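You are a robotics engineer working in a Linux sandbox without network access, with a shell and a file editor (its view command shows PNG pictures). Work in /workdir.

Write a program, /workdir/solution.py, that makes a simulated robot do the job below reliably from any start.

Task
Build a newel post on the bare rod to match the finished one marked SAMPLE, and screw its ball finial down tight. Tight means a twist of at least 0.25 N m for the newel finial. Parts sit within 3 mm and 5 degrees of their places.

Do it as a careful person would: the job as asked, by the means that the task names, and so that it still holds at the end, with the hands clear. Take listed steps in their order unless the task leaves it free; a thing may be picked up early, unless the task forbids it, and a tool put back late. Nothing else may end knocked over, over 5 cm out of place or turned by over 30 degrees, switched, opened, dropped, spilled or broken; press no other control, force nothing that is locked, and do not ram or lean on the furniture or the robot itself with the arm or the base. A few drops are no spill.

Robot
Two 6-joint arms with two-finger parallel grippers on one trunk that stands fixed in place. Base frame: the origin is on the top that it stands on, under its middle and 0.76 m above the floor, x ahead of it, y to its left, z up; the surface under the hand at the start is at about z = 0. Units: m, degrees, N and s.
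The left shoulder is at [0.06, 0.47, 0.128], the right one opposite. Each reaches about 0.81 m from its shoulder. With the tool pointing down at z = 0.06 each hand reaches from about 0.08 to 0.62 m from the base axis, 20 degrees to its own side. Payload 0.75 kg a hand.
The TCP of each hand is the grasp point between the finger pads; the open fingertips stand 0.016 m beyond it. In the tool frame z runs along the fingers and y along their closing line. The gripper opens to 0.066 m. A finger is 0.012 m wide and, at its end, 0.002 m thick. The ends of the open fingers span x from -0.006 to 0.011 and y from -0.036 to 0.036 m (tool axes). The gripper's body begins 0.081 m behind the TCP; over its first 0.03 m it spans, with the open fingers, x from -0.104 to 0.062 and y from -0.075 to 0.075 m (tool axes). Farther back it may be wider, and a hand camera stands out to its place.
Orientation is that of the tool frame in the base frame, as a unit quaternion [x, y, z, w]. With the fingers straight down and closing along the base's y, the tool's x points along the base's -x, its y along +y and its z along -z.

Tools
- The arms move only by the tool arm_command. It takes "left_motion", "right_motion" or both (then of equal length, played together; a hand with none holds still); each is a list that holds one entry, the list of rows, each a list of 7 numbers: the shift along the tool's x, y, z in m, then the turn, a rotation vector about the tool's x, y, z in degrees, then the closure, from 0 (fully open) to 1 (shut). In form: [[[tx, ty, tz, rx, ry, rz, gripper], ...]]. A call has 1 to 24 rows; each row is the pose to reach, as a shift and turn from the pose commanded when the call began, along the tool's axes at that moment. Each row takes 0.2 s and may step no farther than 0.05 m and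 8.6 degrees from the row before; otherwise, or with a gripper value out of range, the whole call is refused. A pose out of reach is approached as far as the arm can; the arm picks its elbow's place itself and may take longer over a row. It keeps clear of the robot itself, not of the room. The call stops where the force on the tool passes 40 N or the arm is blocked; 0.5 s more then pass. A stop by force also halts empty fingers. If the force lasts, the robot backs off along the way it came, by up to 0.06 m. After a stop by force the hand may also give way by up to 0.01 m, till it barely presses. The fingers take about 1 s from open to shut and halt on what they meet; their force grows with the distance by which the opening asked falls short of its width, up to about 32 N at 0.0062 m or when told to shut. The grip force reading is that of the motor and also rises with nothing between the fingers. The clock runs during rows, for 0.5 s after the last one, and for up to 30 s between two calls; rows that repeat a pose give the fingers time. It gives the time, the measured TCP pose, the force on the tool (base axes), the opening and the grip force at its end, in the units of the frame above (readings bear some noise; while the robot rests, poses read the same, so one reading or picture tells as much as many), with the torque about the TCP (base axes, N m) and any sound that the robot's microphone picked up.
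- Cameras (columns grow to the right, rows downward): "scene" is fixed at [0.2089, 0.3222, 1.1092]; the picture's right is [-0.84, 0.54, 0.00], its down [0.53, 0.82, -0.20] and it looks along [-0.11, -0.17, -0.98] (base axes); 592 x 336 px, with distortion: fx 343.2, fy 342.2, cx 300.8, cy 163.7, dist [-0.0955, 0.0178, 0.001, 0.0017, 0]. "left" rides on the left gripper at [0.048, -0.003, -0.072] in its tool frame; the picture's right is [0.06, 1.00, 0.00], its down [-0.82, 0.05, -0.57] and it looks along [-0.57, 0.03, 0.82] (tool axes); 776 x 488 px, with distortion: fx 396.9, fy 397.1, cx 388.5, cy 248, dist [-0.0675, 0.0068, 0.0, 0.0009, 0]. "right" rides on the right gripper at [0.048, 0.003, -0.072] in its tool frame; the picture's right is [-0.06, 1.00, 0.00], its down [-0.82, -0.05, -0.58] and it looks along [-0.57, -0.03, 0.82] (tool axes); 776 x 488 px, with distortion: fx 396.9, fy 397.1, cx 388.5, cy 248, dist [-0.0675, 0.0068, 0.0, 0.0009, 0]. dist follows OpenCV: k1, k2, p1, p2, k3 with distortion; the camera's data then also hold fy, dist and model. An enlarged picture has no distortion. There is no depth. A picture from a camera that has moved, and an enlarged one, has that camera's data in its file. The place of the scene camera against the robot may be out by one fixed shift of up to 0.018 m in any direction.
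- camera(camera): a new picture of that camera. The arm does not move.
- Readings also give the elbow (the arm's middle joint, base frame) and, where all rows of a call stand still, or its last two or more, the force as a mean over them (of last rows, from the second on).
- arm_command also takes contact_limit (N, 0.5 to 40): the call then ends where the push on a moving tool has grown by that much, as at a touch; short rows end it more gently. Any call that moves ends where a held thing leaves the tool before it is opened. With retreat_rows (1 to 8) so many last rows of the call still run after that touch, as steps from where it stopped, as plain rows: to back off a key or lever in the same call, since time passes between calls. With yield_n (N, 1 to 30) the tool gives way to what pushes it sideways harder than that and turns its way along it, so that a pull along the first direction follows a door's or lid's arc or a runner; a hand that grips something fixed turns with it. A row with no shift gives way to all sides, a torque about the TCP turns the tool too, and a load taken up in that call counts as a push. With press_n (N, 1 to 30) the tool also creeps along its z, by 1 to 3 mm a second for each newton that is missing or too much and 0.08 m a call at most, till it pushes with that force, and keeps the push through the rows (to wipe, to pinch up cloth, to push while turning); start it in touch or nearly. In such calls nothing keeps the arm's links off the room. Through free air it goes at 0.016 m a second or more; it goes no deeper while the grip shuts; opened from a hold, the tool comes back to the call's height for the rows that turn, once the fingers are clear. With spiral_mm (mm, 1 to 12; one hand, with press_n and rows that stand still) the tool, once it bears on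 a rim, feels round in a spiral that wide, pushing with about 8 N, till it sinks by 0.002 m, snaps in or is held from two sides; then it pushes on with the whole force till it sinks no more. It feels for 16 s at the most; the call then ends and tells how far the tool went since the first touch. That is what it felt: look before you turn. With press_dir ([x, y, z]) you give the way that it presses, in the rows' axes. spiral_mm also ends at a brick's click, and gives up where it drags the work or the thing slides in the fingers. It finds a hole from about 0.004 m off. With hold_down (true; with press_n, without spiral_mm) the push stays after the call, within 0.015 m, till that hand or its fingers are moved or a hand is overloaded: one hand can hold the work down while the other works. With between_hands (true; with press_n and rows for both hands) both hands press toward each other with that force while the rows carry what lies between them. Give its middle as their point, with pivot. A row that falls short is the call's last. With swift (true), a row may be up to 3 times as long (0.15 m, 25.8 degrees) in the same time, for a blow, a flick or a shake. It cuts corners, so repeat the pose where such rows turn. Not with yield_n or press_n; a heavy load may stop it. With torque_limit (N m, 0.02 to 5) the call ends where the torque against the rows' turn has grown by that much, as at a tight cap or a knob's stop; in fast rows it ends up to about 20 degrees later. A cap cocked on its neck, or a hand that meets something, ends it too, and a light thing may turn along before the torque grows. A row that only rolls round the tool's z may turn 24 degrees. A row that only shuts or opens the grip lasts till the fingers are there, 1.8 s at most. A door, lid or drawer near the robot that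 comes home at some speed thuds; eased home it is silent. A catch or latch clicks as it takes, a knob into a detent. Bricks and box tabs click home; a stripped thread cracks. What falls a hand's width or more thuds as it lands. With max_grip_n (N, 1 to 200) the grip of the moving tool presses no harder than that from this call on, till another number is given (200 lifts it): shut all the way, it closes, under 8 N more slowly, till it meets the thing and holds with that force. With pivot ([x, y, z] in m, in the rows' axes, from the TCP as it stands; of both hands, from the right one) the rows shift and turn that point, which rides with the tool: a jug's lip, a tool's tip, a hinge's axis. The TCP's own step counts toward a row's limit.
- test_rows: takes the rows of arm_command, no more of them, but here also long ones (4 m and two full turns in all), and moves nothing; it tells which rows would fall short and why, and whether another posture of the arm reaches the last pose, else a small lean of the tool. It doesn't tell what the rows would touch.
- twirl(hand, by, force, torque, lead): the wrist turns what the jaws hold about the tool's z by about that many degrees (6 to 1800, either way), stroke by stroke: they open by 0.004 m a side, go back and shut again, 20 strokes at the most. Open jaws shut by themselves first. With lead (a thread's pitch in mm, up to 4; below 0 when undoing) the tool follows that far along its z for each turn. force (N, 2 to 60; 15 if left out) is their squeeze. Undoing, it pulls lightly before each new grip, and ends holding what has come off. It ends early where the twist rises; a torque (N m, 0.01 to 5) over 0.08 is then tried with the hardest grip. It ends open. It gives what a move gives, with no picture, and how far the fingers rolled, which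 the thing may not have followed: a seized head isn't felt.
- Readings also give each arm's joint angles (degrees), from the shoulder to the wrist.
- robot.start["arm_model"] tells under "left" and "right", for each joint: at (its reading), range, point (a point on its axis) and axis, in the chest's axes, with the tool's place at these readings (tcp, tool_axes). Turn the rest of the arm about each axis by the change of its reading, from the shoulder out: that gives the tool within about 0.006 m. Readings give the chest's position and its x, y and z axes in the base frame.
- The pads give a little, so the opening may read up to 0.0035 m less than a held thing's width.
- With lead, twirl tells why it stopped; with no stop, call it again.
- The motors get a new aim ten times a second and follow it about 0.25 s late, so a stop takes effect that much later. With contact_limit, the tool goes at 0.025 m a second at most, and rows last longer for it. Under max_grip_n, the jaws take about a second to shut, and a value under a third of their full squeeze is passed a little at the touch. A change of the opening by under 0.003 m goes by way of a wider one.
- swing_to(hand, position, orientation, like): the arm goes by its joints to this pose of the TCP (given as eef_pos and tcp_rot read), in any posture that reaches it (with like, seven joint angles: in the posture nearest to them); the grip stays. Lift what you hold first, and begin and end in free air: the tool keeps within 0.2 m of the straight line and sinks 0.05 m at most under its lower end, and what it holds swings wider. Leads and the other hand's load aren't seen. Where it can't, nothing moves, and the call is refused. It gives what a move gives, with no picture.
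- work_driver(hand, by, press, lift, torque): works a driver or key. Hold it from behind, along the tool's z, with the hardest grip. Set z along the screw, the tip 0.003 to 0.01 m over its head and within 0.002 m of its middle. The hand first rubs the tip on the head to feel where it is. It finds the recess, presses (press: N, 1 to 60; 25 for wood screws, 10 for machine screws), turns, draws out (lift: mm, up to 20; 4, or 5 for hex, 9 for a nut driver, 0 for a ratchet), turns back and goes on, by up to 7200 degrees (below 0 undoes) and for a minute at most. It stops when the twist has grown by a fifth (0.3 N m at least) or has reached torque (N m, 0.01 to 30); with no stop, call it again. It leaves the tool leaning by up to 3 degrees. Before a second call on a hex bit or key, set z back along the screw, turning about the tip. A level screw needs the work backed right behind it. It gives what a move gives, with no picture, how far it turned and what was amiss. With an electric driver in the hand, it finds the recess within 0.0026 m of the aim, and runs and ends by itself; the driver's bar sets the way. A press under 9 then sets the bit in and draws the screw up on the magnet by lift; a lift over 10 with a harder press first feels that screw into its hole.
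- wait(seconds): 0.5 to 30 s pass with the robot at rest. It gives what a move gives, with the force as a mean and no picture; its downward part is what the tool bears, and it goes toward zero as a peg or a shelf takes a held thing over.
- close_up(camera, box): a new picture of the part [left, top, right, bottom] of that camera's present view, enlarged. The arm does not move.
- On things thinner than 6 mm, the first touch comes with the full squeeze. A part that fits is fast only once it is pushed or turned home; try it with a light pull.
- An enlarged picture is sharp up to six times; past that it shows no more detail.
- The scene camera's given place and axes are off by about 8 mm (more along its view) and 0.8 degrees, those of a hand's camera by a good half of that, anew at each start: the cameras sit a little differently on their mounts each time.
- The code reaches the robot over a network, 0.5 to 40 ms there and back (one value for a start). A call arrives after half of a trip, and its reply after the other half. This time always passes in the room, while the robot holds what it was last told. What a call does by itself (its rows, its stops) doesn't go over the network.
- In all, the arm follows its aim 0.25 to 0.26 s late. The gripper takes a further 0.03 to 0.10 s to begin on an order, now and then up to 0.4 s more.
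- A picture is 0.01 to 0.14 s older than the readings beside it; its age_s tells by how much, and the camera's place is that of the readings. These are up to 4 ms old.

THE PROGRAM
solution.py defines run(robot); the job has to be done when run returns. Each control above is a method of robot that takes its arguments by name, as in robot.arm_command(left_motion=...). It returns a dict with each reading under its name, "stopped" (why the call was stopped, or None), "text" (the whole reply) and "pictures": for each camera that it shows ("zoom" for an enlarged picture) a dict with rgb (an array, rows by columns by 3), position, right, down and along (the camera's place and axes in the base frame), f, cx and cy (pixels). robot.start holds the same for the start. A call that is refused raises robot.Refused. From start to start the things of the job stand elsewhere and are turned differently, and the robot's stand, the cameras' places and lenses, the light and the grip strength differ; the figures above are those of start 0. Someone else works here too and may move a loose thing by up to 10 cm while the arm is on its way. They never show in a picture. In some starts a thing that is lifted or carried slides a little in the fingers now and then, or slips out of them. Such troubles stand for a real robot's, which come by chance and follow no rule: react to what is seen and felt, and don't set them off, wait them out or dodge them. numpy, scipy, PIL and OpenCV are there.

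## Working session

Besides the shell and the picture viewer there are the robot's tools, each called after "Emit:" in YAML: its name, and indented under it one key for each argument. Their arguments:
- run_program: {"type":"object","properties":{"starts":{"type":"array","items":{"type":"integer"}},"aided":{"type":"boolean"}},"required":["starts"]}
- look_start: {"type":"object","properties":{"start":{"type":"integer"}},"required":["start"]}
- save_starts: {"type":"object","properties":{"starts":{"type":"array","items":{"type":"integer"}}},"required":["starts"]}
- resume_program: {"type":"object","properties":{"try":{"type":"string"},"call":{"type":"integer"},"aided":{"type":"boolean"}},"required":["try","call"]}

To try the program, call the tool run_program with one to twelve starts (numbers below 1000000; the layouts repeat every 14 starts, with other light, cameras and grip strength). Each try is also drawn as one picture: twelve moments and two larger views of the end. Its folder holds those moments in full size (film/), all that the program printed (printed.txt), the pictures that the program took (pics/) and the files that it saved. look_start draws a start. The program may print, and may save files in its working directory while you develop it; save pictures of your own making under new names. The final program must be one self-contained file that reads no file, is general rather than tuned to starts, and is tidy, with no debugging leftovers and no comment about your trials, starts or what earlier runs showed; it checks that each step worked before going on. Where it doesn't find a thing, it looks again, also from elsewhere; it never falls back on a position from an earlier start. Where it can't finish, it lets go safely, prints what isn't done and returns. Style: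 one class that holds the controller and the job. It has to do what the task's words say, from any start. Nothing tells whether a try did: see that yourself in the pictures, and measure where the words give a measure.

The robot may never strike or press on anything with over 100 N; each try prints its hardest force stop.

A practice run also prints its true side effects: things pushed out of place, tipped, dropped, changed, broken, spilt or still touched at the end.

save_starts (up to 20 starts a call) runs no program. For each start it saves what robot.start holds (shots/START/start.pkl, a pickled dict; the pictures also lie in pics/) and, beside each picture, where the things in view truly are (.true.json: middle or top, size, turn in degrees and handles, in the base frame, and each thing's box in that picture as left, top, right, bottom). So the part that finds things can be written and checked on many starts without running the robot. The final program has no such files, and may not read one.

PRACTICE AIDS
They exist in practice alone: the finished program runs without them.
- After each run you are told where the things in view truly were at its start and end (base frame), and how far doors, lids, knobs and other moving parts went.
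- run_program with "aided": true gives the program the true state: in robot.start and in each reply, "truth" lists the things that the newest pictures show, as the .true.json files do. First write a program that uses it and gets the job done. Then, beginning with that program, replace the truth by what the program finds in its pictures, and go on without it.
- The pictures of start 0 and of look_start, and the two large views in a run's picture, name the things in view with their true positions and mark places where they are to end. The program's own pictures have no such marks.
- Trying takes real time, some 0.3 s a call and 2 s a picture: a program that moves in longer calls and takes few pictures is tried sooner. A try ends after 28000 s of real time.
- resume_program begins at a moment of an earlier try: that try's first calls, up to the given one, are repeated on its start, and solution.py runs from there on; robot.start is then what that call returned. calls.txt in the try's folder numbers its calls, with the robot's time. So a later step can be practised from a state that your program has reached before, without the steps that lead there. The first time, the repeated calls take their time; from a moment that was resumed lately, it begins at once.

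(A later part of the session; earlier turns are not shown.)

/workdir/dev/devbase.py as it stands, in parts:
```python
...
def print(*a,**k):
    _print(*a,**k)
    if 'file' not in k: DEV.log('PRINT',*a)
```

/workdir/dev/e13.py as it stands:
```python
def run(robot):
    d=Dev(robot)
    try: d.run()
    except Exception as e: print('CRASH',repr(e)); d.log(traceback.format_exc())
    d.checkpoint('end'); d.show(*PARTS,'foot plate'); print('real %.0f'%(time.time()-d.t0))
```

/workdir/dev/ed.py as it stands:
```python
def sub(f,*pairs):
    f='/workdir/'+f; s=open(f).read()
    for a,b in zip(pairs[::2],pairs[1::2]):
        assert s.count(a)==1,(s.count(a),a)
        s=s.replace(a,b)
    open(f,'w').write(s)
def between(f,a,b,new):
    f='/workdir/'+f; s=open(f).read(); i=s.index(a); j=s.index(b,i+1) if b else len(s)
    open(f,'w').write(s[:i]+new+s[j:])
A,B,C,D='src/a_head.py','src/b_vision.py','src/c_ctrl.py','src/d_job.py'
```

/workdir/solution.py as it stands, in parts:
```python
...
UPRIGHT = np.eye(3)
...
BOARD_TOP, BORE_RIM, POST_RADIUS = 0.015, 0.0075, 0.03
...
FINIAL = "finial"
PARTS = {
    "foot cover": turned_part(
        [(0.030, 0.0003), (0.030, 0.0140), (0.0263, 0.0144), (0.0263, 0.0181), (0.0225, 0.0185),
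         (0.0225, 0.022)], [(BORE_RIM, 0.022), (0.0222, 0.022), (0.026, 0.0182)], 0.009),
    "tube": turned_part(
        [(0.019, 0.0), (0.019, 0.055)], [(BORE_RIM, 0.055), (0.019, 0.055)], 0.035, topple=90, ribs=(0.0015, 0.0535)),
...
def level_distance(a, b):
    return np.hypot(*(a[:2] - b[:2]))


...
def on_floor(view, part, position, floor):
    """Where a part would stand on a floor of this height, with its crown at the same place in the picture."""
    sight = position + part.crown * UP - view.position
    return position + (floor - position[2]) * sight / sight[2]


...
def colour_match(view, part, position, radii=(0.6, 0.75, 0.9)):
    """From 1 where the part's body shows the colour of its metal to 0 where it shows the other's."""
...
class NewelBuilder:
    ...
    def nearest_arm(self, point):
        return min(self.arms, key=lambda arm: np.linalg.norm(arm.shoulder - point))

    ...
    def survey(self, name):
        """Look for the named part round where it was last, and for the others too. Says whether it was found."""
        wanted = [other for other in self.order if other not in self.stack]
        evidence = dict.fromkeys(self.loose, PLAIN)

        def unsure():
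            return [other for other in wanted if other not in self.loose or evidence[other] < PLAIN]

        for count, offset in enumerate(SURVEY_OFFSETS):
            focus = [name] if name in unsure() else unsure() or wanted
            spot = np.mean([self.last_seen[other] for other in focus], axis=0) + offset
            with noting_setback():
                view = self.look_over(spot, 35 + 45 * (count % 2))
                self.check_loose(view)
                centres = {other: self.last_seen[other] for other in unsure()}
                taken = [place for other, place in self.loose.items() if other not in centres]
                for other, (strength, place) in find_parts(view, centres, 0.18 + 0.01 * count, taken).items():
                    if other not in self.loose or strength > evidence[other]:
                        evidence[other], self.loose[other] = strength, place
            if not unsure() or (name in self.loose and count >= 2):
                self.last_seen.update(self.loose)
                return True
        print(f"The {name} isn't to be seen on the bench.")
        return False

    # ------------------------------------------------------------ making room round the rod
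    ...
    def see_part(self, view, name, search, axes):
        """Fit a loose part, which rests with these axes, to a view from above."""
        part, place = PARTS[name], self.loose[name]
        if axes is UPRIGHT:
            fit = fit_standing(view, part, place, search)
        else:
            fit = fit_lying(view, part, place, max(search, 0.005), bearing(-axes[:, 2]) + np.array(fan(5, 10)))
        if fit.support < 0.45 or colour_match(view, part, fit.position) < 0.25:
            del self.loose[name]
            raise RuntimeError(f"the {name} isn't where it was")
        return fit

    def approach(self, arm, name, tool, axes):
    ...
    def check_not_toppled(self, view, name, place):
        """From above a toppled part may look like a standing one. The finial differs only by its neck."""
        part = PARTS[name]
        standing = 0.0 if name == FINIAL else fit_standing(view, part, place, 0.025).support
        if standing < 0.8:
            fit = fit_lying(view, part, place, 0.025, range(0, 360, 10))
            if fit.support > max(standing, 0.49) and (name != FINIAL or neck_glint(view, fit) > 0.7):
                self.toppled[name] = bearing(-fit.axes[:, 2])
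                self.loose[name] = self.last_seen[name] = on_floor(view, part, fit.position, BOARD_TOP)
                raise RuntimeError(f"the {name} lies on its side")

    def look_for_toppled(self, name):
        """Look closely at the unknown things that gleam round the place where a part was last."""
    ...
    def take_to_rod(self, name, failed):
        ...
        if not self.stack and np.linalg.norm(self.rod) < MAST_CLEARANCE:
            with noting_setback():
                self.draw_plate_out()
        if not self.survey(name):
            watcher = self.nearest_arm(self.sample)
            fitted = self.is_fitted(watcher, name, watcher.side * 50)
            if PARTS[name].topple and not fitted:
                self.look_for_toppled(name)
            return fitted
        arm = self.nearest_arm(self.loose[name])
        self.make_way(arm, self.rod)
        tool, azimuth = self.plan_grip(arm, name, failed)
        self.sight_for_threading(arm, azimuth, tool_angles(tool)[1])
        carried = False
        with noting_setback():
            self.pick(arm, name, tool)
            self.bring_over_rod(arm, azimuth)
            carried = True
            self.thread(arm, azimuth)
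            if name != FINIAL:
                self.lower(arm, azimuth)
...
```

```bash
cd /workdir && cat src/a_head.py
```

```text
"""Build a newel post on the bare rod to match the sample, and screw its finial tight.

One hand carries the parts with its fingers leaning, so that its camera looks straight down
and the rod passes the gripper while a part is lowered to its seat. The hand that reaches
over the rod upright then turns the finial down. Lengths are in metres, angles in degrees.
"""
import contextlib
import functools
import itertools
from types import SimpleNamespace

import cv2
import numpy as np
from scipy.optimize import least_squares, linear_sum_assignment
from scipy.spatial.distance import cdist
from scipy.spatial.transform import Rotation

UP = np.array([0.0, 0.0, 1.0])
UPRIGHT = np.eye(3)

# The arm: link lengths, joint ranges, and how far a joint rests from its command.
ELBOW_OFFSET, UPPER_ARM, FOREARM, WRIST_TO_TCP, LINK_RADIUS = 0.06, 0.30, 0.30, 0.20, 0.033
LEAST_REACH = 0.188
JOINT_LOW = np.array([-175.0, -104.0, 2.0, -175.0, -105.0, -175.0])
JOINT_HIGH = np.array([175.0, 70.0, 178.0, 175.0, 126.0, 175.0])
JOINT_PLAY = np.array([0.13, 0.92, 0.50, 0.13, 0.20, 0.18])
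JOINT_SAG = np.array([0.0, -1.13, -0.45, 0.0, 0.0, 0.0])
JOINT_SCATTER = np.array([0.09, 0.14, 0.21, 0.16, 0.18, 0.14])
SAG_PER_METRE = np.array([0.4, 3.0, 2.0, 1.0, 1.0, 1.0])
FULL_OPENING = 0.066
PAD_X = 0.0025
PINCH = np.array([PAD_X, 0.0, 0.009])
BALL_DEPTH = 0.006

# The robot's own mast and arm bases, as upright cylinders (x, y, radius, top, rounding of the top).
# The mast is taken stouter than it is, since a hand knows its place against it only to a centimetre.
ROBOT_POSTS = [(0.0, 0.0, 0.055, 0.04, 0.0), (0.0, 0.0, 0.042, 0.09, 0.0), (0.0, 0.0, 0.032, 1.0, 0.0),
               (0.06, 0.47, 0.105, 0.025, 0.0), (0.06, 0.47, 0.075, 0.16, 0.0),
               (0.06, -0.47, 0.105, 0.025, 0.0), (0.06, -0.47, 0.075, 0.16, 0.0)]
MAST_CLEARANCE = 0.085

# Outline of a fingertip in tool axes (y from the inner face), as the hand camera sees it.
FINGER_OUTLINE = np.array([[0.0147, 0.0050, -0.010], [0.0077, 0.0002, 0.016],
                           [-0.0027, 0.0002, 0.016], [-0.0096, 0.0019, -0.006]])

# The foot plate with its rod, and the board that the parts wait on.
PLATE_HALF, PLATE_TOP, FIRST_SEAT, BOLT_OFFSET, BOLT_RADIUS = 0.07, 0.008, 0.010, 0.0542, 0.0054
ROD_RADIUS, ROD_TIP_RADIUS, ROD_TOP = 0.005, 0.004, 0.237
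BOARD_TOP, BORE_RIM, POST_RADIUS = 0.015, 0.0075, 0.03
THREAD_PITCH, THREAD_START, FINIAL_START, FINIAL_GAP, TIGHT_TORQUE = 0.0015, 0.2153, 0.234, 0.0108, 0.25

# The lean of the fingers that lets the rod pass the gripper, how high over the rod a part arrives,
# and a height that clears both posts.
THREADING_LEAN, HOVER, CLEAR_HEIGHT = 44, 0.04, 0.36
ATTEMPTS = 8

# The stages of coming down on a part: the height over it, the length of a row, and how far round it is sought.
APPROACH = [(0.1, 0.03, 0.025), (0.045, 0.015, 0.006), (0.02, 0.007, 0.004), (0, 0.004, 0.003), (0, 0.004, 0.003)]

# Views of the plate as (distance, lean, twist), and how far the six joints and a camera's mount may be out.
CALIBRATION_VIEWS = [(0.41, 40, 25), (0.38, 45, 70), (0.37, 25, 45)]
CALIBRATION_DOUBT = np.array([1.4, 0.7, 0.7, 3.0, 3.0, 3.0, 0.4, 0.4, 0.4])

# The level that a picture's lit bench is brought to, and its shares of red, green and blue without a colour cast.
BRIGHTNESS, BENCH_TINT = 140, np.array([1.12, 1.02, 0.86])

# Lengths of confirmed edge that hint at a part, and that leave no doubt of it.
FAINT, PLAIN = 0.046, 0.06

# Where a hand looks for things on its own side of the bench, the nearest place first.
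SEARCH_SPOTS = [(0.12, 0.17), (0.14, 0.28), (0.2, 0.05), (0.26, 0.22), (0.06, 0.14), (0.3, 0.0)]

# Where it looks for a part, one view after the other, from where the part was last.
SURVEY_OFFSETS = np.array([(0, 0, 0), (0, 0, 0), (0.05, 0.05, 0), (-0.1, 0, 0), (0.12, 0, 0), (0, -0.12, 0),
                           (0, 0.12, 0)])


def turned_part(outline, circles, grip, brass=False, topple=None, ribs=()):
    """A part of revolution: outline and crisp circles as (radius, height), and the height of the waist to hold it by.

    Its crown is the height of the point that shows best from above. A tall part can topple: it then
    rests at that tilt, and shows the ribs at those heights.
    """
    outline = np.array(outline, float)
    return SimpleNamespace(outline=outline, circles=circles, grip=grip, brass=brass, topple=topple, ribs=ribs,
                           radius=outline[:, 0].max(), height=outline[-1, 1],
                           crown=outline[-1, 1] if circles else grip,
                           reversible=np.allclose(outline[:, 0], outline[::-1, 0]))


def ball_outline(radius, middle, latitude):
    """Outline of a ball from this latitude up to its top."""
    angles = np.radians(np.linspace(latitude, 90, 21))
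    return list(zip(radius * np.cos(angles), middle + radius * np.sin(angles)))


FINIAL = "finial"
PARTS = {
    "foot cover": turned_part(
        [(0.030, 0.0003), (0.030, 0.0140), (0.0263, 0.0144), (0.0263, 0.0181), (0.0225, 0.0185),
         (0.0225, 0.022)], [(BORE_RIM, 0.022), (0.0222, 0.022), (0.026, 0.0182)], 0.009),
    "tube": turned_part(
        [(0.019, 0.0), (0.019, 0.055)], [(BORE_RIM, 0.055), (0.019, 0.055)], 0.035, topple=90, ribs=(0.0015, 0.0535)),
    "collar": turned_part(
        [(0.0255, 0.0003), (0.0255, 0.0128), (0.0217, 0.0132), (0.0217, 0.016)],
        [(BORE_RIM, 0.016), (0.0214, 0.016)], 0.009, brass=True),
    "urn": turned_part(
        [(0.018, 0.0), (0.0172, 0.005), (0.0142, 0.011), (0.021, 0.0183), (0.0275, 0.029), (0.0288, 0.036),
         (0.0288, 0.040), (0.0257, 0.0465), (0.018, 0.053), (0.018, 0.060)],
        [(BORE_RIM, 0.060), (0.018, 0.060)], 0.037, topple=72, ribs=(0.011, 0.031, 0.037, 0.043, 0.053)),
    "bead": turned_part(
        [(0.0135, 0.0), (0.0186, 0.004), (0.0223, 0.009), (0.0242, 0.0135), (0.026, 0.0165), (0.0249, 0.0198),
         (0.0267, 0.023), (0.0249, 0.0262), (0.026, 0.0295), (0.0242, 0.0325), (0.0223, 0.037), (0.0186, 0.042),
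         (0.0135, 0.046)], [(BORE_RIM, 0.046)], 0.023, brass=True, topple=90, ribs=(0.0198, 0.0262)),
    "neck ring": turned_part(
        [(0.022, 0.0003), (0.022, 0.0128), (0.0187, 0.0132), (0.0187, 0.016)],
        [(BORE_RIM, 0.016), (0.0184, 0.016)], 0.009),
    FINIAL: turned_part(
        [(0.0152, 0.0), (0.0152, 0.0068), (0.0122, 0.008)] + ball_outline(0.0236, 0.0357, -61), [], 0.0357,
        topple=76),
}


def top_of(stack):
    """The height that these parts come to on the plate."""
    return FIRST_SEAT + sum(PARTS[name].height for name in stack)


def stacked(stack):
    """The rod with these parts on it, from the plate up, as one part."""
    outlines = [PARTS[name].outline * [1, 0.9999] + [0, top_of(stack[:i])] for i, name in enumerate(stack)]
    if FINIAL not in stack:
        outlines.append([(ROD_RADIUS, top_of(stack)), (ROD_RADIUS, ROD_TOP)])
    return turned_part(np.vstack(outlines), [], 0.0)


# ---------------------------------------------------------------- geometry

def turn(axis, degrees):
    """The rotation matrix about the x, y or z axis."""
    i, j = {"x": (1, 2), "y": (2, 0), "z": (0, 1)}[axis]
    matrix = np.eye(3)
    matrix[i, i] = matrix[j, j] = np.cos(np.radians(degrees))
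    matrix[j, i] = np.sin(np.radians(degrees))
    matrix[i, j] = -matrix[j, i]
    return matrix


def from_rotvec(degrees):
    return Rotation.from_rotvec(degrees, degrees=True).as_matrix()


def to_rotvec(matrix):
    return Rotation.from_matrix(matrix).as_rotvec(degrees=True)


def unit(vector):
    return vector / (np.linalg.norm(vector, axis=-1, keepdims=True) + 1e-12)


def level_distance(a, b):
    return np.hypot(*(a[:2] - b[:2]))


def heading(azimuth):
    return np.array([np.cos(np.radians(azimuth)), np.sin(np.radians(azimuth)), 0.0])


def bearing(vector):
    return np.degrees(np.arctan2(vector[1], vector[0]))


def fan(step, widest):
    """Angles to both sides of 0, the smallest first."""
    return sorted(range(-widest, widest + 1, step), key=abs)


def straight_line(start, end, step, angle):
    """Poses on the straight way between two poses, at most this step and this angle apart."""
    spin = to_rotvec(start[1].T @ end[1])
    count = int(max(np.linalg.norm(end[0] - start[0]) / step, np.linalg.norm(spin) / angle)) + 1
    return [(start[0] + (end[0] - start[0]) * t, start[1] @ from_rotvec(spin * t))
            for t in np.arange(1, count + 1) / count]


def leaning_tool(azimuth, lean):
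    """Tool axes with level jaws, the fingers leaning toward the azimuth and the camera on top."""
    return turn("z", azimuth) @ turn("y", 180 - lean) @ turn("z", 180)


def tool_angles(tool):
    """The azimuth and the lean of a tool with level jaws."""
    azimuth = bearing(np.cross(UP, tool[:, 1]))
    return azimuth, np.degrees(np.arctan2(tool[:, 2] @ heading(azimuth), -tool[2, 2]))


def forward_kinematics(arm, q):
    axes = turn("z", arm.sense * q[0]) @ turn("y", q[1])
    point = arm.shoulder + axes @ [ELBOW_OFFSET, 0, UPPER_ARM]
    axes = axes @ turn("y", q[2])
    point = point + FOREARM * axes[:, 2]
    axes = axes @ turn("z", arm.sense * q[3]) @ turn("y", q[4]) @ turn("z", arm.sense * q[5])
    return point + WRIST_TO_TCP * axes[:, 2], axes


def in_range(q, margin):
    return np.all(q > JOINT_LOW + margin) and np.all(q < JOINT_HIGH - margin)


def inverse_kinematics(arm, point, axes, margin=0.0):
    """Joint angles with the wrist bent forward, or None where the pose is out of reach."""
    wrist = point - WRIST_TO_TCP * axes[:, 2] - arm.shoulder
    reach, upper = np.linalg.norm(wrist), np.hypot(ELBOW_OFFSET, UPPER_ARM)
    if reach > upper + FOREARM - 0.001 - 0.002 * margin:
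        return None
    crook = np.degrees(np.arctan2(ELBOW_OFFSET, UPPER_ARM))
    at_shoulder = np.degrees(np.arccos((upper**2 + reach**2 - FOREARM**2) / (2 * upper * reach)))
    at_elbow = np.degrees(np.arccos((upper**2 + FOREARM**2 - reach**2) / (2 * upper * FOREARM)))
    waist = bearing(wrist)
    shoulder = np.degrees(np.arctan2(np.hypot(*wrist[:2]), wrist[2])) - at_shoulder - crook
    elbow = 180 - at_elbow + crook
    rest = (turn("z", waist) @ turn("y", shoulder + elbow)).T @ axes
    q = np.array([arm.sense * waist, shoulder, elbow, arm.sense * bearing(rest[:, 2]),
                  np.degrees(np.arccos(np.clip(rest[2, 2], -1, 1))),
                  arm.sense * bearing([-rest[2, 0], rest[2, 1]])])
    return q if in_range(q, margin) else None


def box_points(x, y, z, counts):
    grids = [np.linspace(*span, count) for span, count in zip((x, y, z), counts)]
    return np.stack(np.meshgrid(*grids), -1).reshape(-1, 3)


def surface_points(part):
    """Points on a cylinder round the part, in its own axes."""
    return np.array([part.radius * heading(angle) + height * UP
                     for angle in range(0, 360, 30) for height in (0, part.height)])


@functools.cache
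def finger_points(opening):
    """Points over both fingers, in tool axes."""
    points = [(x, side * (opening / 2 + y), 0.016 - 0.068 * t)
              for t in np.linspace(0, 1, 9) for side in (-1, 1)
              for x in (-0.003 - 0.023 * t, PAD_X, 0.008 + 0.020 * t)
              for y in (0.004 * t, 0.003 + 0.010 * t + 0.014 * t * t)]
    roots = [box_points((-0.022, 0.022), (side * opening / 2, side * (opening / 2 + 0.028)),
                        (-0.081, -0.05), (3, 3, 3)) for side in (-1, 1)]
    return np.vstack([points] + roots)


HAND_BODY = np.vstack([
    box_points((-0.032, 0.024), (-0.075, 0.075), (-0.111, -0.081), (4, 11, 2)),
    box_points((-0.035, 0.024), (-0.035, 0.035), (-0.23, -0.11), (3, 4, 7)),
    box_points((0.044, 0.062), (-0.012, 0.012), (-0.090, -0.070), (2, 3, 2)),
    [(x, y, z) for y in (-0.023, 0.0, 0.023)
     for x, z in ((-0.103, -0.094), (-0.113, -0.116), (-0.084, -0.103), (-0.064, -0.112))]])


def link_points(arm, q):
    """Points along the middle of the upper arm and the forearm."""
    upper = turn("z", arm.sense * q[0]) @ turn("y", q[1])
    elbow = arm.shoulder + upper @ [ELBOW_OFFSET, 0, UPPER_ARM]
    return np.vstack([arm.shoulder + np.outer(np.linspace(0.15, UPPER_ARM, 6), upper[:, 2]),
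                      elbow + np.outer(np.linspace(0, FOREARM, 11), (upper @ turn("y", q[2]))[:, 2])])


def gap_to_posts(points, posts):
    """Least distance from the points to upright cylinders given as (x, y, radius, top, rounding)."""
    x, y, radius, top, rounding = np.asarray(posts, float).T
    sideways = np.hypot(points[:, :1] - x, points[:, 1:2] - y) - radius + rounding
    above = points[:, 2:] - top + rounding
    outside = np.hypot(np.maximum(sideways, 0), np.maximum(above, 0))
    return (outside + np.minimum(np.maximum(sideways, above), 0) - rounding).min()


def lying_axes(part, azimuth):
    """The axes of a toppled part whose foot points toward the azimuth."""
    return turn("z", azimuth) @ turn("y", -part.topple)


def waist_height(part, axes):
    """The height of a part's waist over the floor that it rests on with these axes."""
    return ((part.outline - [0, part.grip]) @ [np.hypot(*axes[:2, 2]), -axes[2, 2]]).max()


def resting_foot(part, spot, axes):
    """The foot of a part that rests with these axes, and with its waist over this spot of the floor."""
    return spot + waist_height(part, axes) * UP - part.grip * axes[:, 2]


def cylinder_round(name, foot):
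    """An upright cylinder that takes in a standing part."""
    part = PARTS[name]
    return (*foot[:2], part.radius, foot[2] + part.height, part.radius if name == FINIAL else 0.0)
```

```bash
cd /workdir && cat src/c_ctrl.py
```

```text
# ---------------------------------------------------------------- the controller and the job

# What a failed step raises, and what a fit raises that has nothing to go on.
TROUBLES = (RuntimeError, ValueError)


@contextlib.contextmanager
def noting_setback():
    """Report a step that failed, and go on after it."""
    try:
        yield
    except TROUBLES as trouble:
        print(f"Setback: {trouble}.")


class NewelBuilder:
    """Drives the robot and builds the post. A step that fails raises RuntimeError."""

    def __init__(self, robot):
        self.robot = robot
        self.readings = robot.start
        self.arms = [self.describe_arm(hand) for hand in ("left", "right")]
        self.rod = None             # where the plate with the rod was seen last
        self.sample = None          # where the sample stands
        self.order = list(PARTS)    # the sample's parts from the bottom up, once it has been read
        self.loose = {}             # where the parts that are still to be fitted stand
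        self.toppled = {}           # the way that a part's foot points, once it is seen to lie on its side
        self.stands = []            # the spots where parts have stood, which are thus level
        self.last_seen = {}         # about where each part was last, on the bench or in a hand
        self.stack = []             # the parts on the rod, from the bottom up

    def describe_arm(self, hand):
        """An arm's build, its last command, what is learnt of its errors, and what it has seen and holds."""
        model, picture = self.robot.start["arm_model"][hand], self.robot.start["pictures"][hand]
        tcp, tool = np.array(self.readings[hand + "_eef_pos"]), np.array(model["tool_axes"]).T
        shoulder = np.add(self.readings["chest position"], model["point"][1])
        camera = make_view(picture)
        return SimpleNamespace(
            hand=hand, shoulder=shoulder, side=np.sign(shoulder[1]), sense=np.sign(model["axis"][0][2]),
            command=(tcp, tool), closure=0.0, trend=np.zeros(6), offsets=np.zeros(6),
            lag=np.stack([JOINT_SAG, JOINT_PLAY], 1),
            lag_doubt=np.array([np.diag([0.2, 0.03 + 0.15 * play]) ** 2 for play in JOINT_PLAY]),
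            mount=tool.T @ (camera.position - tcp), mount_axes=tool.T @ camera.axes,
            mount_twist=np.zeros(3), gains=None, post=None, backdrop=None, held=None)

    def other(self, arm):
        return self.arms[arm is self.arms[0]]

    def nearest_arm(self, point):
        return min(self.arms, key=lambda arm: np.linalg.norm(arm.shoulder - point))

    # ------------------------------------------------------------ commanding the soft arms

    def call(self, control, **arguments):
        """Use one of the robot's controls, and keep the readings that it gives."""
        try:
            reply = getattr(self.robot, control)(**arguments)
        except self.robot.Refused as refusal:
            raise RuntimeError(f"{control} was refused: {refusal}") from refusal
        if "left_eef_pos" in reply:
            self.readings = reply
        return reply

    def reading(self, arm, name):
        return np.array(self.readings[f"{arm.hand}_{name}"], float)

    def joints(self, arm):
        """The joint readings, made finer with the TCP reading."""
        coarse = np.delete(self.reading(arm, "joint angles"), 2)
        fine = inverse_kinematics(arm, self.reading(arm, "eef_pos"), forward_kinematics(arm, coarse)[1])
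        return fine if fine is not None and np.abs(fine - coarse).max() < 2 else coarse

    def pose(self, arm):
        """Where the TCP truly is, as far as the calibration knows."""
        return forward_kinematics(arm, self.joints(arm) + arm.offsets)

    def aim(self, arm, q, point, axes):
        """The joint readings of a pose, and the command that gets there from q against friction."""
        goal = inverse_kinematics(arm, point, axes)
        if goal is None:
            raise RuntimeError(f"the {arm.hand} arm can't reach {np.round(point, 3)}")
        goal = goal - arm.offsets
        arm.trend = np.where(np.abs(goal - q) > 0.03, np.sign(goal - q), arm.trend)
        return goal, goal + arm.lag[:, 0] + arm.trend * arm.lag[:, 1]

    def learn_lag(self, arm, before):
        """Update each joint's sag and play from the move just made, as a Kalman filter does."""
        q, commanded = self.joints(arm), inverse_kinematics(arm, *arm.command)
        if commanded is None or np.abs(commanded - q).max() > 12:
            return
        for joint, (lag, doubt) in enumerate(zip(arm.lag, arm.lag_doubt)):
            share = np.array([1.0, arm.trend[joint]])
            surprise = commanded[joint] - q[joint] - share @ lag
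            sliding = (q[joint] - before[joint]) * arm.trend[joint] > 0.08
            if sliding or surprise * arm.trend[joint] > 0:
                gain = doubt @ share / (share @ doubt @ share + JOINT_SCATTER[joint] ** 2)
                lag += gain * surprise
                doubt -= np.outer(gain, share @ doubt)

    def doubt_sag(self, arm, distance):
        """The sag changes with the posture, and with the load as if the hand had gone some way."""
        arm.lag_doubt[:, 0, 0] += (distance * SAG_PER_METRE) ** 2 + 0.02**2

    def send(self, arm, poses, **options):
        """Command a run of poses as rows. Gives the reason if the robot stopped short."""
        rows, last = [], arm.command
        for pose in poses:
            rows += straight_line(last, pose, 0.048, 25 if options.get("swift") else 8.3)
            last = pose
        for first in range(0, len(rows), 24):
            batch, (origin, frame) = rows[first:first + 24], arm.command
            motion = [np.r_[frame.T @ (point - origin), to_rotvec(frame.T @ axes), arm.closure].tolist()
                      for point, axes in batch]
            reply = self.call("arm_command", **{arm.hand + "_motion": [motion]}, **options)
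            arm.command = batch[-1]
            if reply["stopped"] or "out of reach" in reply["text"]:
                lag = 0 if reply["stopped"] else arm.lag[:, 0] + arm.trend * arm.lag[:, 1]
                arm.command = forward_kinematics(arm, self.joints(arm) + lag)
                arm.lag_doubt[:, 0, 0] += 0.3**2
                return reply["stopped"] or "a pose was out of reach"
        return None

    def follow(self, arm, path, free=True, **options):
        """Take the true TCP through these poses. Says whether a limit on the torque ended the move.

        In free air the arm's sag is learnt on the way.
        """
        q = start = self.joints(arm)
        commands = []
        for pose in path:
            q, command = self.aim(arm, q, *pose)
            commands.append(forward_kinematics(arm, command))
        self.doubt_sag(arm, min(np.linalg.norm(path[-1][0] - self.pose(arm)[0]), 0.2))
        stopped = self.send(arm, commands, **options)
        if arm.held:
            name = arm.held.name
            self.last_seen[name] = self.pose(arm)[0]
            if self.reading(arm, "gripper_width") < arm.held.width - 0.008:
                arm.held = None
                raise RuntimeError(f"the {name} slipped out of the fingers")
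        if stopped and not ("torque_limit" in options and "torque" in stopped):
            raise RuntimeError(f"the {arm.hand} arm was stopped: {stopped}")
        if free:
            self.learn_lag(arm, start)
        return bool(stopped)

    def move(self, arm, point, axes, step=0.025, **options):
        self.follow(arm, straight_line(self.pose(arm), (point, axes), step, 6.0), **options)

    def settle(self, arm, point, axes, tolerance=0.0007):
        """Move to a pose close by and correct until the readings agree with it sideways."""
        for _ in range(4):
            self.move(arm, point, axes, 0.005)
            if np.linalg.norm((self.pose(arm)[0] - point) * [1, 1, 0.3]) < tolerance:
                break

    def set_jaws(self, arm, opening, force=200):
        """Open or shut the jaws where the hand is, and give the opening that they come to."""
        arm.closure = float(np.clip(1 - opening / FULL_OPENING, 0, 1))
        self.send(arm, [arm.command] * 4, max_grip_n=force)
        return float(self.reading(arm, "gripper_width"))

    def grip(self, arm, name, radius, force=200):
        """Shut the jaws on a round thing, and give the opening, which has to suit its size."""
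        width = self.set_jaws(arm, 0, force)
        if abs(width + 0.001 - 2 * radius) > 0.0045:
            raise RuntimeError(f"the jaws closed to {1000 * width:.0f} mm on the {name}")
        return width

    # ------------------------------------------------------------ keeping clear

    def obstacles(self, but=None):
        """Everything known to stand on the bench, as upright cylinders."""
        posts = [cylinder_round(name, place) for name, place in self.loose.items() if name != but]
        if self.sample is not None:
            neck = top_of(PARTS) - PARTS[FINIAL].height
            posts += [(*self.sample[:2], POST_RADIUS, neck, 0.0), cylinder_round(FINIAL, self.sample + neck * UP)]
        if self.rod is not None and but != "post":
            posts += [(*self.rod[:2], ROD_RADIUS, ROD_TOP, 0.0), (*self.rod[:2], POST_RADIUS, top_of(self.stack), 0.0)]
        return np.array(posts + ROBOT_POSTS)

    def posture(self, arm, pose, margin=3.0):
        """The joint angles of a pose, or None if a joint would come within the margin of its stop."""
        q = inverse_kinematics(arm, *pose, margin)
        return q if q is not None and in_range(q - arm.offsets, margin) else None

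    def room(self, arm, pose, opening=None, but=None, margin=3.0):
        """How far the arm, and what it holds, stays from everything else at this pose."""
        q = self.posture(arm, pose, margin)
        if q is None:
            return -1.0
        opening = (1 - arm.closure) * FULL_OPENING if opening is None else opening
        front = finger_points(arm.held.width if arm.held else opening)
        if arm.held:
            front = np.vstack([front, surface_points(PARTS[arm.held.name]) @ arm.held.axes.T + arm.held.position])
        body, front = (points @ pose[1].T + pose[0] for points in (HAND_BODY, front))
        posts, links = self.obstacles(but), link_points(arm, q)
        other = self.other(arm)
        tcp, tool = self.pose(other)
        neighbour = np.vstack([link_points(other, self.joints(other) + other.offsets), HAND_BODY[::3] @ tool.T + tcp])
        return min(gap_to_posts(body, posts), gap_to_posts(front, posts), body[:, 2].min() - BOARD_TOP,
                   gap_to_posts(links, posts) - LINK_RADIUS, np.linalg.norm(links[-1] - arm.shoulder) - LEAST_REACH,
                   cdist(np.vstack([body, front, links]), neighbour).min() - LINK_RADIUS)

    def travel(self, arm, point, axes):
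        """Go by the joints to a pose in free air, in as wide an arc as it takes to keep clear."""
        start, goal = self.joints(arm) + arm.offsets, inverse_kinematics(arm, point, axes)
        if goal is None:
            raise RuntimeError(f"the {arm.hand} arm can't reach {np.round(point, 3)}")
        t = np.linspace(0, 1, int(np.linalg.norm(goal - start) / 7) + 4)[1:, None]
        room_at = functools.partial(self.room, arm, margin=1.0)
        wanted = min(0.03, room_at((point, axes)), max(room_at(self.pose(arm)), 0.01)) - 0.003
        bulges = sorted(itertools.product((0, -15, 15), (0, -10, -25, 15), (0, -15, -35, 20)), key=np.linalg.norm)
        best = None, 0.003
        for bulge in bulges:
            arc = start + t * (goal - start) + 4 * t * (1 - t) * [*bulge, 0, 0, 0]
            path = [forward_kinematics(arm, q) for q in arc]
            room = min(map(room_at, path))
            best = max(best, (path, room), key=lambda plan: plan[1])
            if room > wanted:
                break
        if best[0] is None:
            raise RuntimeError(f"the {arm.hand} arm has no clear way to {np.round(point, 3)}")
        self.follow(arm, best[0])

    def rise(self, arm, height):
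        """Lift the hand straight up to this height, or as far as it reaches."""
        point, axes = self.pose(arm)
        path = straight_line((point, axes), (np.array([*point[:2], max(height, point[2])]), axes), 0.02, 6.0)
        path = list(itertools.takewhile(lambda pose: self.posture(arm, pose) is not None, path))
        if path:
            self.follow(arm, path)

    def park(self, arm):
        self.travel(arm, np.array([arm.shoulder[0] + 0.3, arm.shoulder[1], CLEAR_HEIGHT]), leaning_tool(180, 0))

    def make_way(self, arm, place):
        """Park the other arm if its hand is near a place where this one is to go."""
        if level_distance(self.pose(self.other(arm))[0], place) < 0.19:
            self.park(self.other(arm))

    # ------------------------------------------------------------ looking

    def camera_pose(self, arm, q, offsets, twist):
        """Where a hand's camera is, if the joints are out by these offsets and its mount by this twist."""
        tcp, tool = forward_kinematics(arm, q + offsets)
        tips = np.array([PAD_X, 0, 0.016])
        mount = tips + from_rotvec(twist) @ (arm.mount - tips)
        return tcp + tool @ mount, tool @ from_rotvec(twist) @ arm.mount_axes

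    def calibrated(self, arm, picture):
        """A picture from the hand's camera as a view at its true pose, with the fingers masked.

        The camera's first view, which is of the bench from above, sets its white balance.
        """
        q = self.joints(arm)
        view = make_view(picture, *self.camera_pose(arm, q, arm.offsets, arm.mount_twist))
        arm.gains = colour_gains(view) if arm.gains is None else arm.gains
        view.colours = true_colours(view, arm.gains)
        view.q, (tcp, tool) = q, self.pose(arm)
        opening = float(self.reading(arm, "gripper_width"))
        for side in (-1, 1):
            outline = FINGER_OUTLINE * [1, side, 1] + [0, side * opening / 2, 0]
            a, b, c, d = project(view, outline @ tool.T + tcp)
            far = 2 * view.focal[0]
            corners = np.array([b + far * unit(a - b), b, c, c + far * unit(d - c)])
            cv2.fillPoly(view.blind, [corners.round().astype(np.int32)], 1)
        view.blind = cv2.dilate(view.blind, np.ones((9, 9), np.uint8))
        return view

    def look(self, arm):
        return self.calibrated(arm, self.call("camera", camera=arm.hand)["pictures"][arm.hand])

    def box_around(self, arm, point):
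        """The part of the hand camera's picture that shows a hand's width around the point."""
        lens = make_view(self.robot.start["pictures"][arm.hand],
                         *self.camera_pose(arm, self.joints(arm), arm.offsets, arm.mount_twist))
        size = np.array(lens.blind.shape[::-1])
        reach = 0.065 * lens.focal[0] / np.linalg.norm(point - lens.position)
        middle = np.clip(project(lens, point), reach, size - reach)
        return [int(edge) for edge in (*(middle - reach), *(middle + reach))]

    def look_closely(self, arm, box):
        view = self.calibrated(arm, self.call("close_up", camera=arm.hand, box=box)["pictures"]["zoom"])
        view.box = box
        return view

    def viewing_pose(self, arm, target, distance, lean, azimuth):
        """The pose whose camera has the target in the middle of its picture."""
        tool = leaning_tool(azimuth, lean)
        return target - tool @ (arm.mount + distance * arm.mount_axes[:, 2]), tool

    def go_to_first(self, arm, poses, room=0.025):
        """Travel to the first of these poses that has room."""
        pose = next((pose for pose in poses if self.room(arm, pose) > room), None)
        if pose is None:
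            raise RuntimeError(f"the {arm.hand} hand has no room to look from")
        self.travel(arm, *pose)

    def look_down(self, arm, target, distance, lean, twist):
        """Look at a place from above, the fingers turned by about `twist` from the arm toward the back."""
        self.make_way(arm, target)
        azimuth = bearing(target - arm.shoulder) - arm.side * twist
        self.go_to_first(arm, (self.viewing_pose(arm, target, distance + farther, lean + more, azimuth + change)
                               for more in (0, 10, 20) for farther in (0, 0.04, 0.08) for change in fan(15, 90)))
        return self.look(arm)

    def look_across(self, arm, foot, azimuth):
        """Look at a post from the side, from about this bearing."""
        self.go_to_first(arm, (self.viewing_pose(arm, foot + 0.14 * UP, 0.32, -34, azimuth + change)
                               for change in fan(10, 120)))
        return self.look(arm)

    # ------------------------------------------------------------ calibrating

    def calibrate(self):
        """Find the arms' joint offsets and their cameras' mounts from three views of the plate each.

        One arm looks before and after the other, so that it shows if the plate is moved meanwhile.
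        """
        inner = self.nearest_arm(self.sample)
        outer = self.other(inner)
        for shift in (0, 10, -10):
            sightings = [self.view_plate(arm, distance, lean, twist + shift) for arm, (distance, lean, twist)
                         in zip((outer, outer, inner, inner, inner, outer), 2 * CALIBRATION_VIEWS)]
            for arm in self.arms:
                self.calibrate_mount(arm, [view for viewer, view, _ in sightings if viewer is arm])
            if self.calibrate_joints(sightings):
                return
        raise RuntimeError("the views of the plate don't agree")

    def view_plate(self, arm, distance, lean, twist):
        """Gives the arm, its view of the plate from above, and the plate's fit in that view."""
        for change in (0, 20, -20, 40):
            view = self.look_down(arm, self.rod, distance, lean, twist + change)
            fit = find_post(view, self.rod, 0.16, self.stack, 4)
            if fit:
                self.rod = fit.position * [1, 1, 0]
                return arm, view, fit
            self.find_rod(arm, 35 + change)
        raise RuntimeError("the plate isn't to be seen from above")

    def calibrate_mount(self, arm, views):
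        """Find where the camera sits on the hand from the open fingers, which are dark in every view."""
        darkest = np.minimum(np.max([view.rgb for view in views], axis=0), 110)
        view = make_view(self.robot.start["pictures"][arm.hand], arm.mount, arm.mount_axes, darkest)
        edges = finger_edges(float(self.reading(arm, "gripper_width")))
        shifts = box_points((-0.015, 0.015), (-0.015, 0.015), (-0.015, 0.015), (37, 37, 16)) @ view.axes.T
        shift, _ = best_shift(view, edges, shifts, 3.0)
        fit = fit_pose(view, lambda camera: edges, shift, np.eye(3), 0.003, 0.5, (6, 4, 3, 2), PINCH)
        if fit.support > 0.6:
            arm.mount, arm.mount_axes = fit.axes.T @ (arm.mount - fit.position), fit.axes.T @ arm.mount_axes

    def calibrate_joints(self, sightings):
        """Fit the joints' offsets to views of a plate that stood still. Says whether the views agree."""
        first = bearing(sightings[0][2].axes[:, 0])

        def misfit(x):
            plate, flat, unknowns = np.array([x[0], x[1], 0]) / 1000, turn("z", x[2]), x[3:].reshape(2, 9)
            errors = [(unknowns / CALIBRATION_DOUBT).ravel()]
            for arm, view, fit in sightings:
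                offsets, twist = np.split(unknowns[int(arm is self.arms[1])], [6])
                seen = fit.axes @ turn("z", 90 * np.round((first - bearing(fit.axes[:, 0])) / 90))
                position, axes = self.camera_pose(arm, view.q, offsets, twist)
                errors += [(plate + flat @ seen.T @ (view.position - fit.position) - position) / 0.0015,
                           to_rotvec(flat @ seen.T @ view.axes @ axes.T) / 0.3]
            return np.concatenate(errors)

        best = least_squares(misfit, np.r_[1000 * self.rod[:2], first, np.zeros(18)])
        agreed = np.abs(best.fun).max() < 3.5
        if agreed:
            self.rod = np.array([*best.x[:2], 0]) / 1000
            for arm, unknowns in zip(self.arms, best.x[3:].reshape(2, 9)):
                arm.offsets, arm.mount_twist = np.split(unknowns, [6])
        return agreed
```

```bash
cd /workdir && mkdir -p dev/src_053 && cp src/*.py dev/src_053/ && python3 - <<'EOF'
exec(open('/workdir/dev/ed.py').read())
sub(D,
'''                self.last_seen.update(self.loose)
                return True
        print(f"The {name} isn't to be seen on the bench.")
        return False
''','''                self.last_seen.update({other: place for other, place in self.loose.items() if other != name})
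                return True
        print(f"The {name} isn't to be seen on the bench.")
        return False

    def has_strayed(self, name):
        """Whether a tall part seems to stand far from where it was last. It may then have toppled instead."""
        return bool(PARTS[name].topple) and level_distance(self.loose[name], self.last_seen[name]) > 0.12
''',
'''        if fit.support < 0.45 or colour_match(view, part, fit.position) < 0.25:
            del self.loose[name]
            raise RuntimeError(f"the {name} isn't where it was")
        return fit
''','''        doubtful = axes is UPRIGHT and name != FINIAL and self.has_strayed(name)
        if fit.support < (0.75 if doubtful else 0.45) or colour_match(view, part, fit.position) < 0.25:
            del self.loose[name]
            raise RuntimeError(f"the {name} isn't where it was")
        self.last_seen[name] = fit.position
        return fit
''',
'''                self.loose[name] = self.last_seen[name] = on_floor(view, part, fit.position, BOARD_TOP)
''','''                self.loose[name] = on_floor(view, part, fit.position, BOARD_TOP)
''',
'''            return fitted
        arm = self.nearest_arm(self.loose[name])
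''','''            return fitted
        if self.has_strayed(name):
            self.look_for_toppled(name)
        arm = self.nearest_arm(self.loose[name])
''')
EOF
./mk.sh && awk 'length>120' solution.py | wc -l && python3 -c "import ast;ast.parse(open('solution.py').read())" && grep -n "def see_part\|def survey\|def look_for_toppled" dev/e13.py dev/devbase.py; cat mk.sh
```

```text
0
dev/devbase.py:70:    def survey(s,name):
#!/bin/bash
cd /workdir
if [ -n "$1" ]; then cat src/[a-y]*.py dev/devbase.py $1 > solution.py; else cat src/*.py > solution.py; fi
python3 -m py_compile solution.py
```

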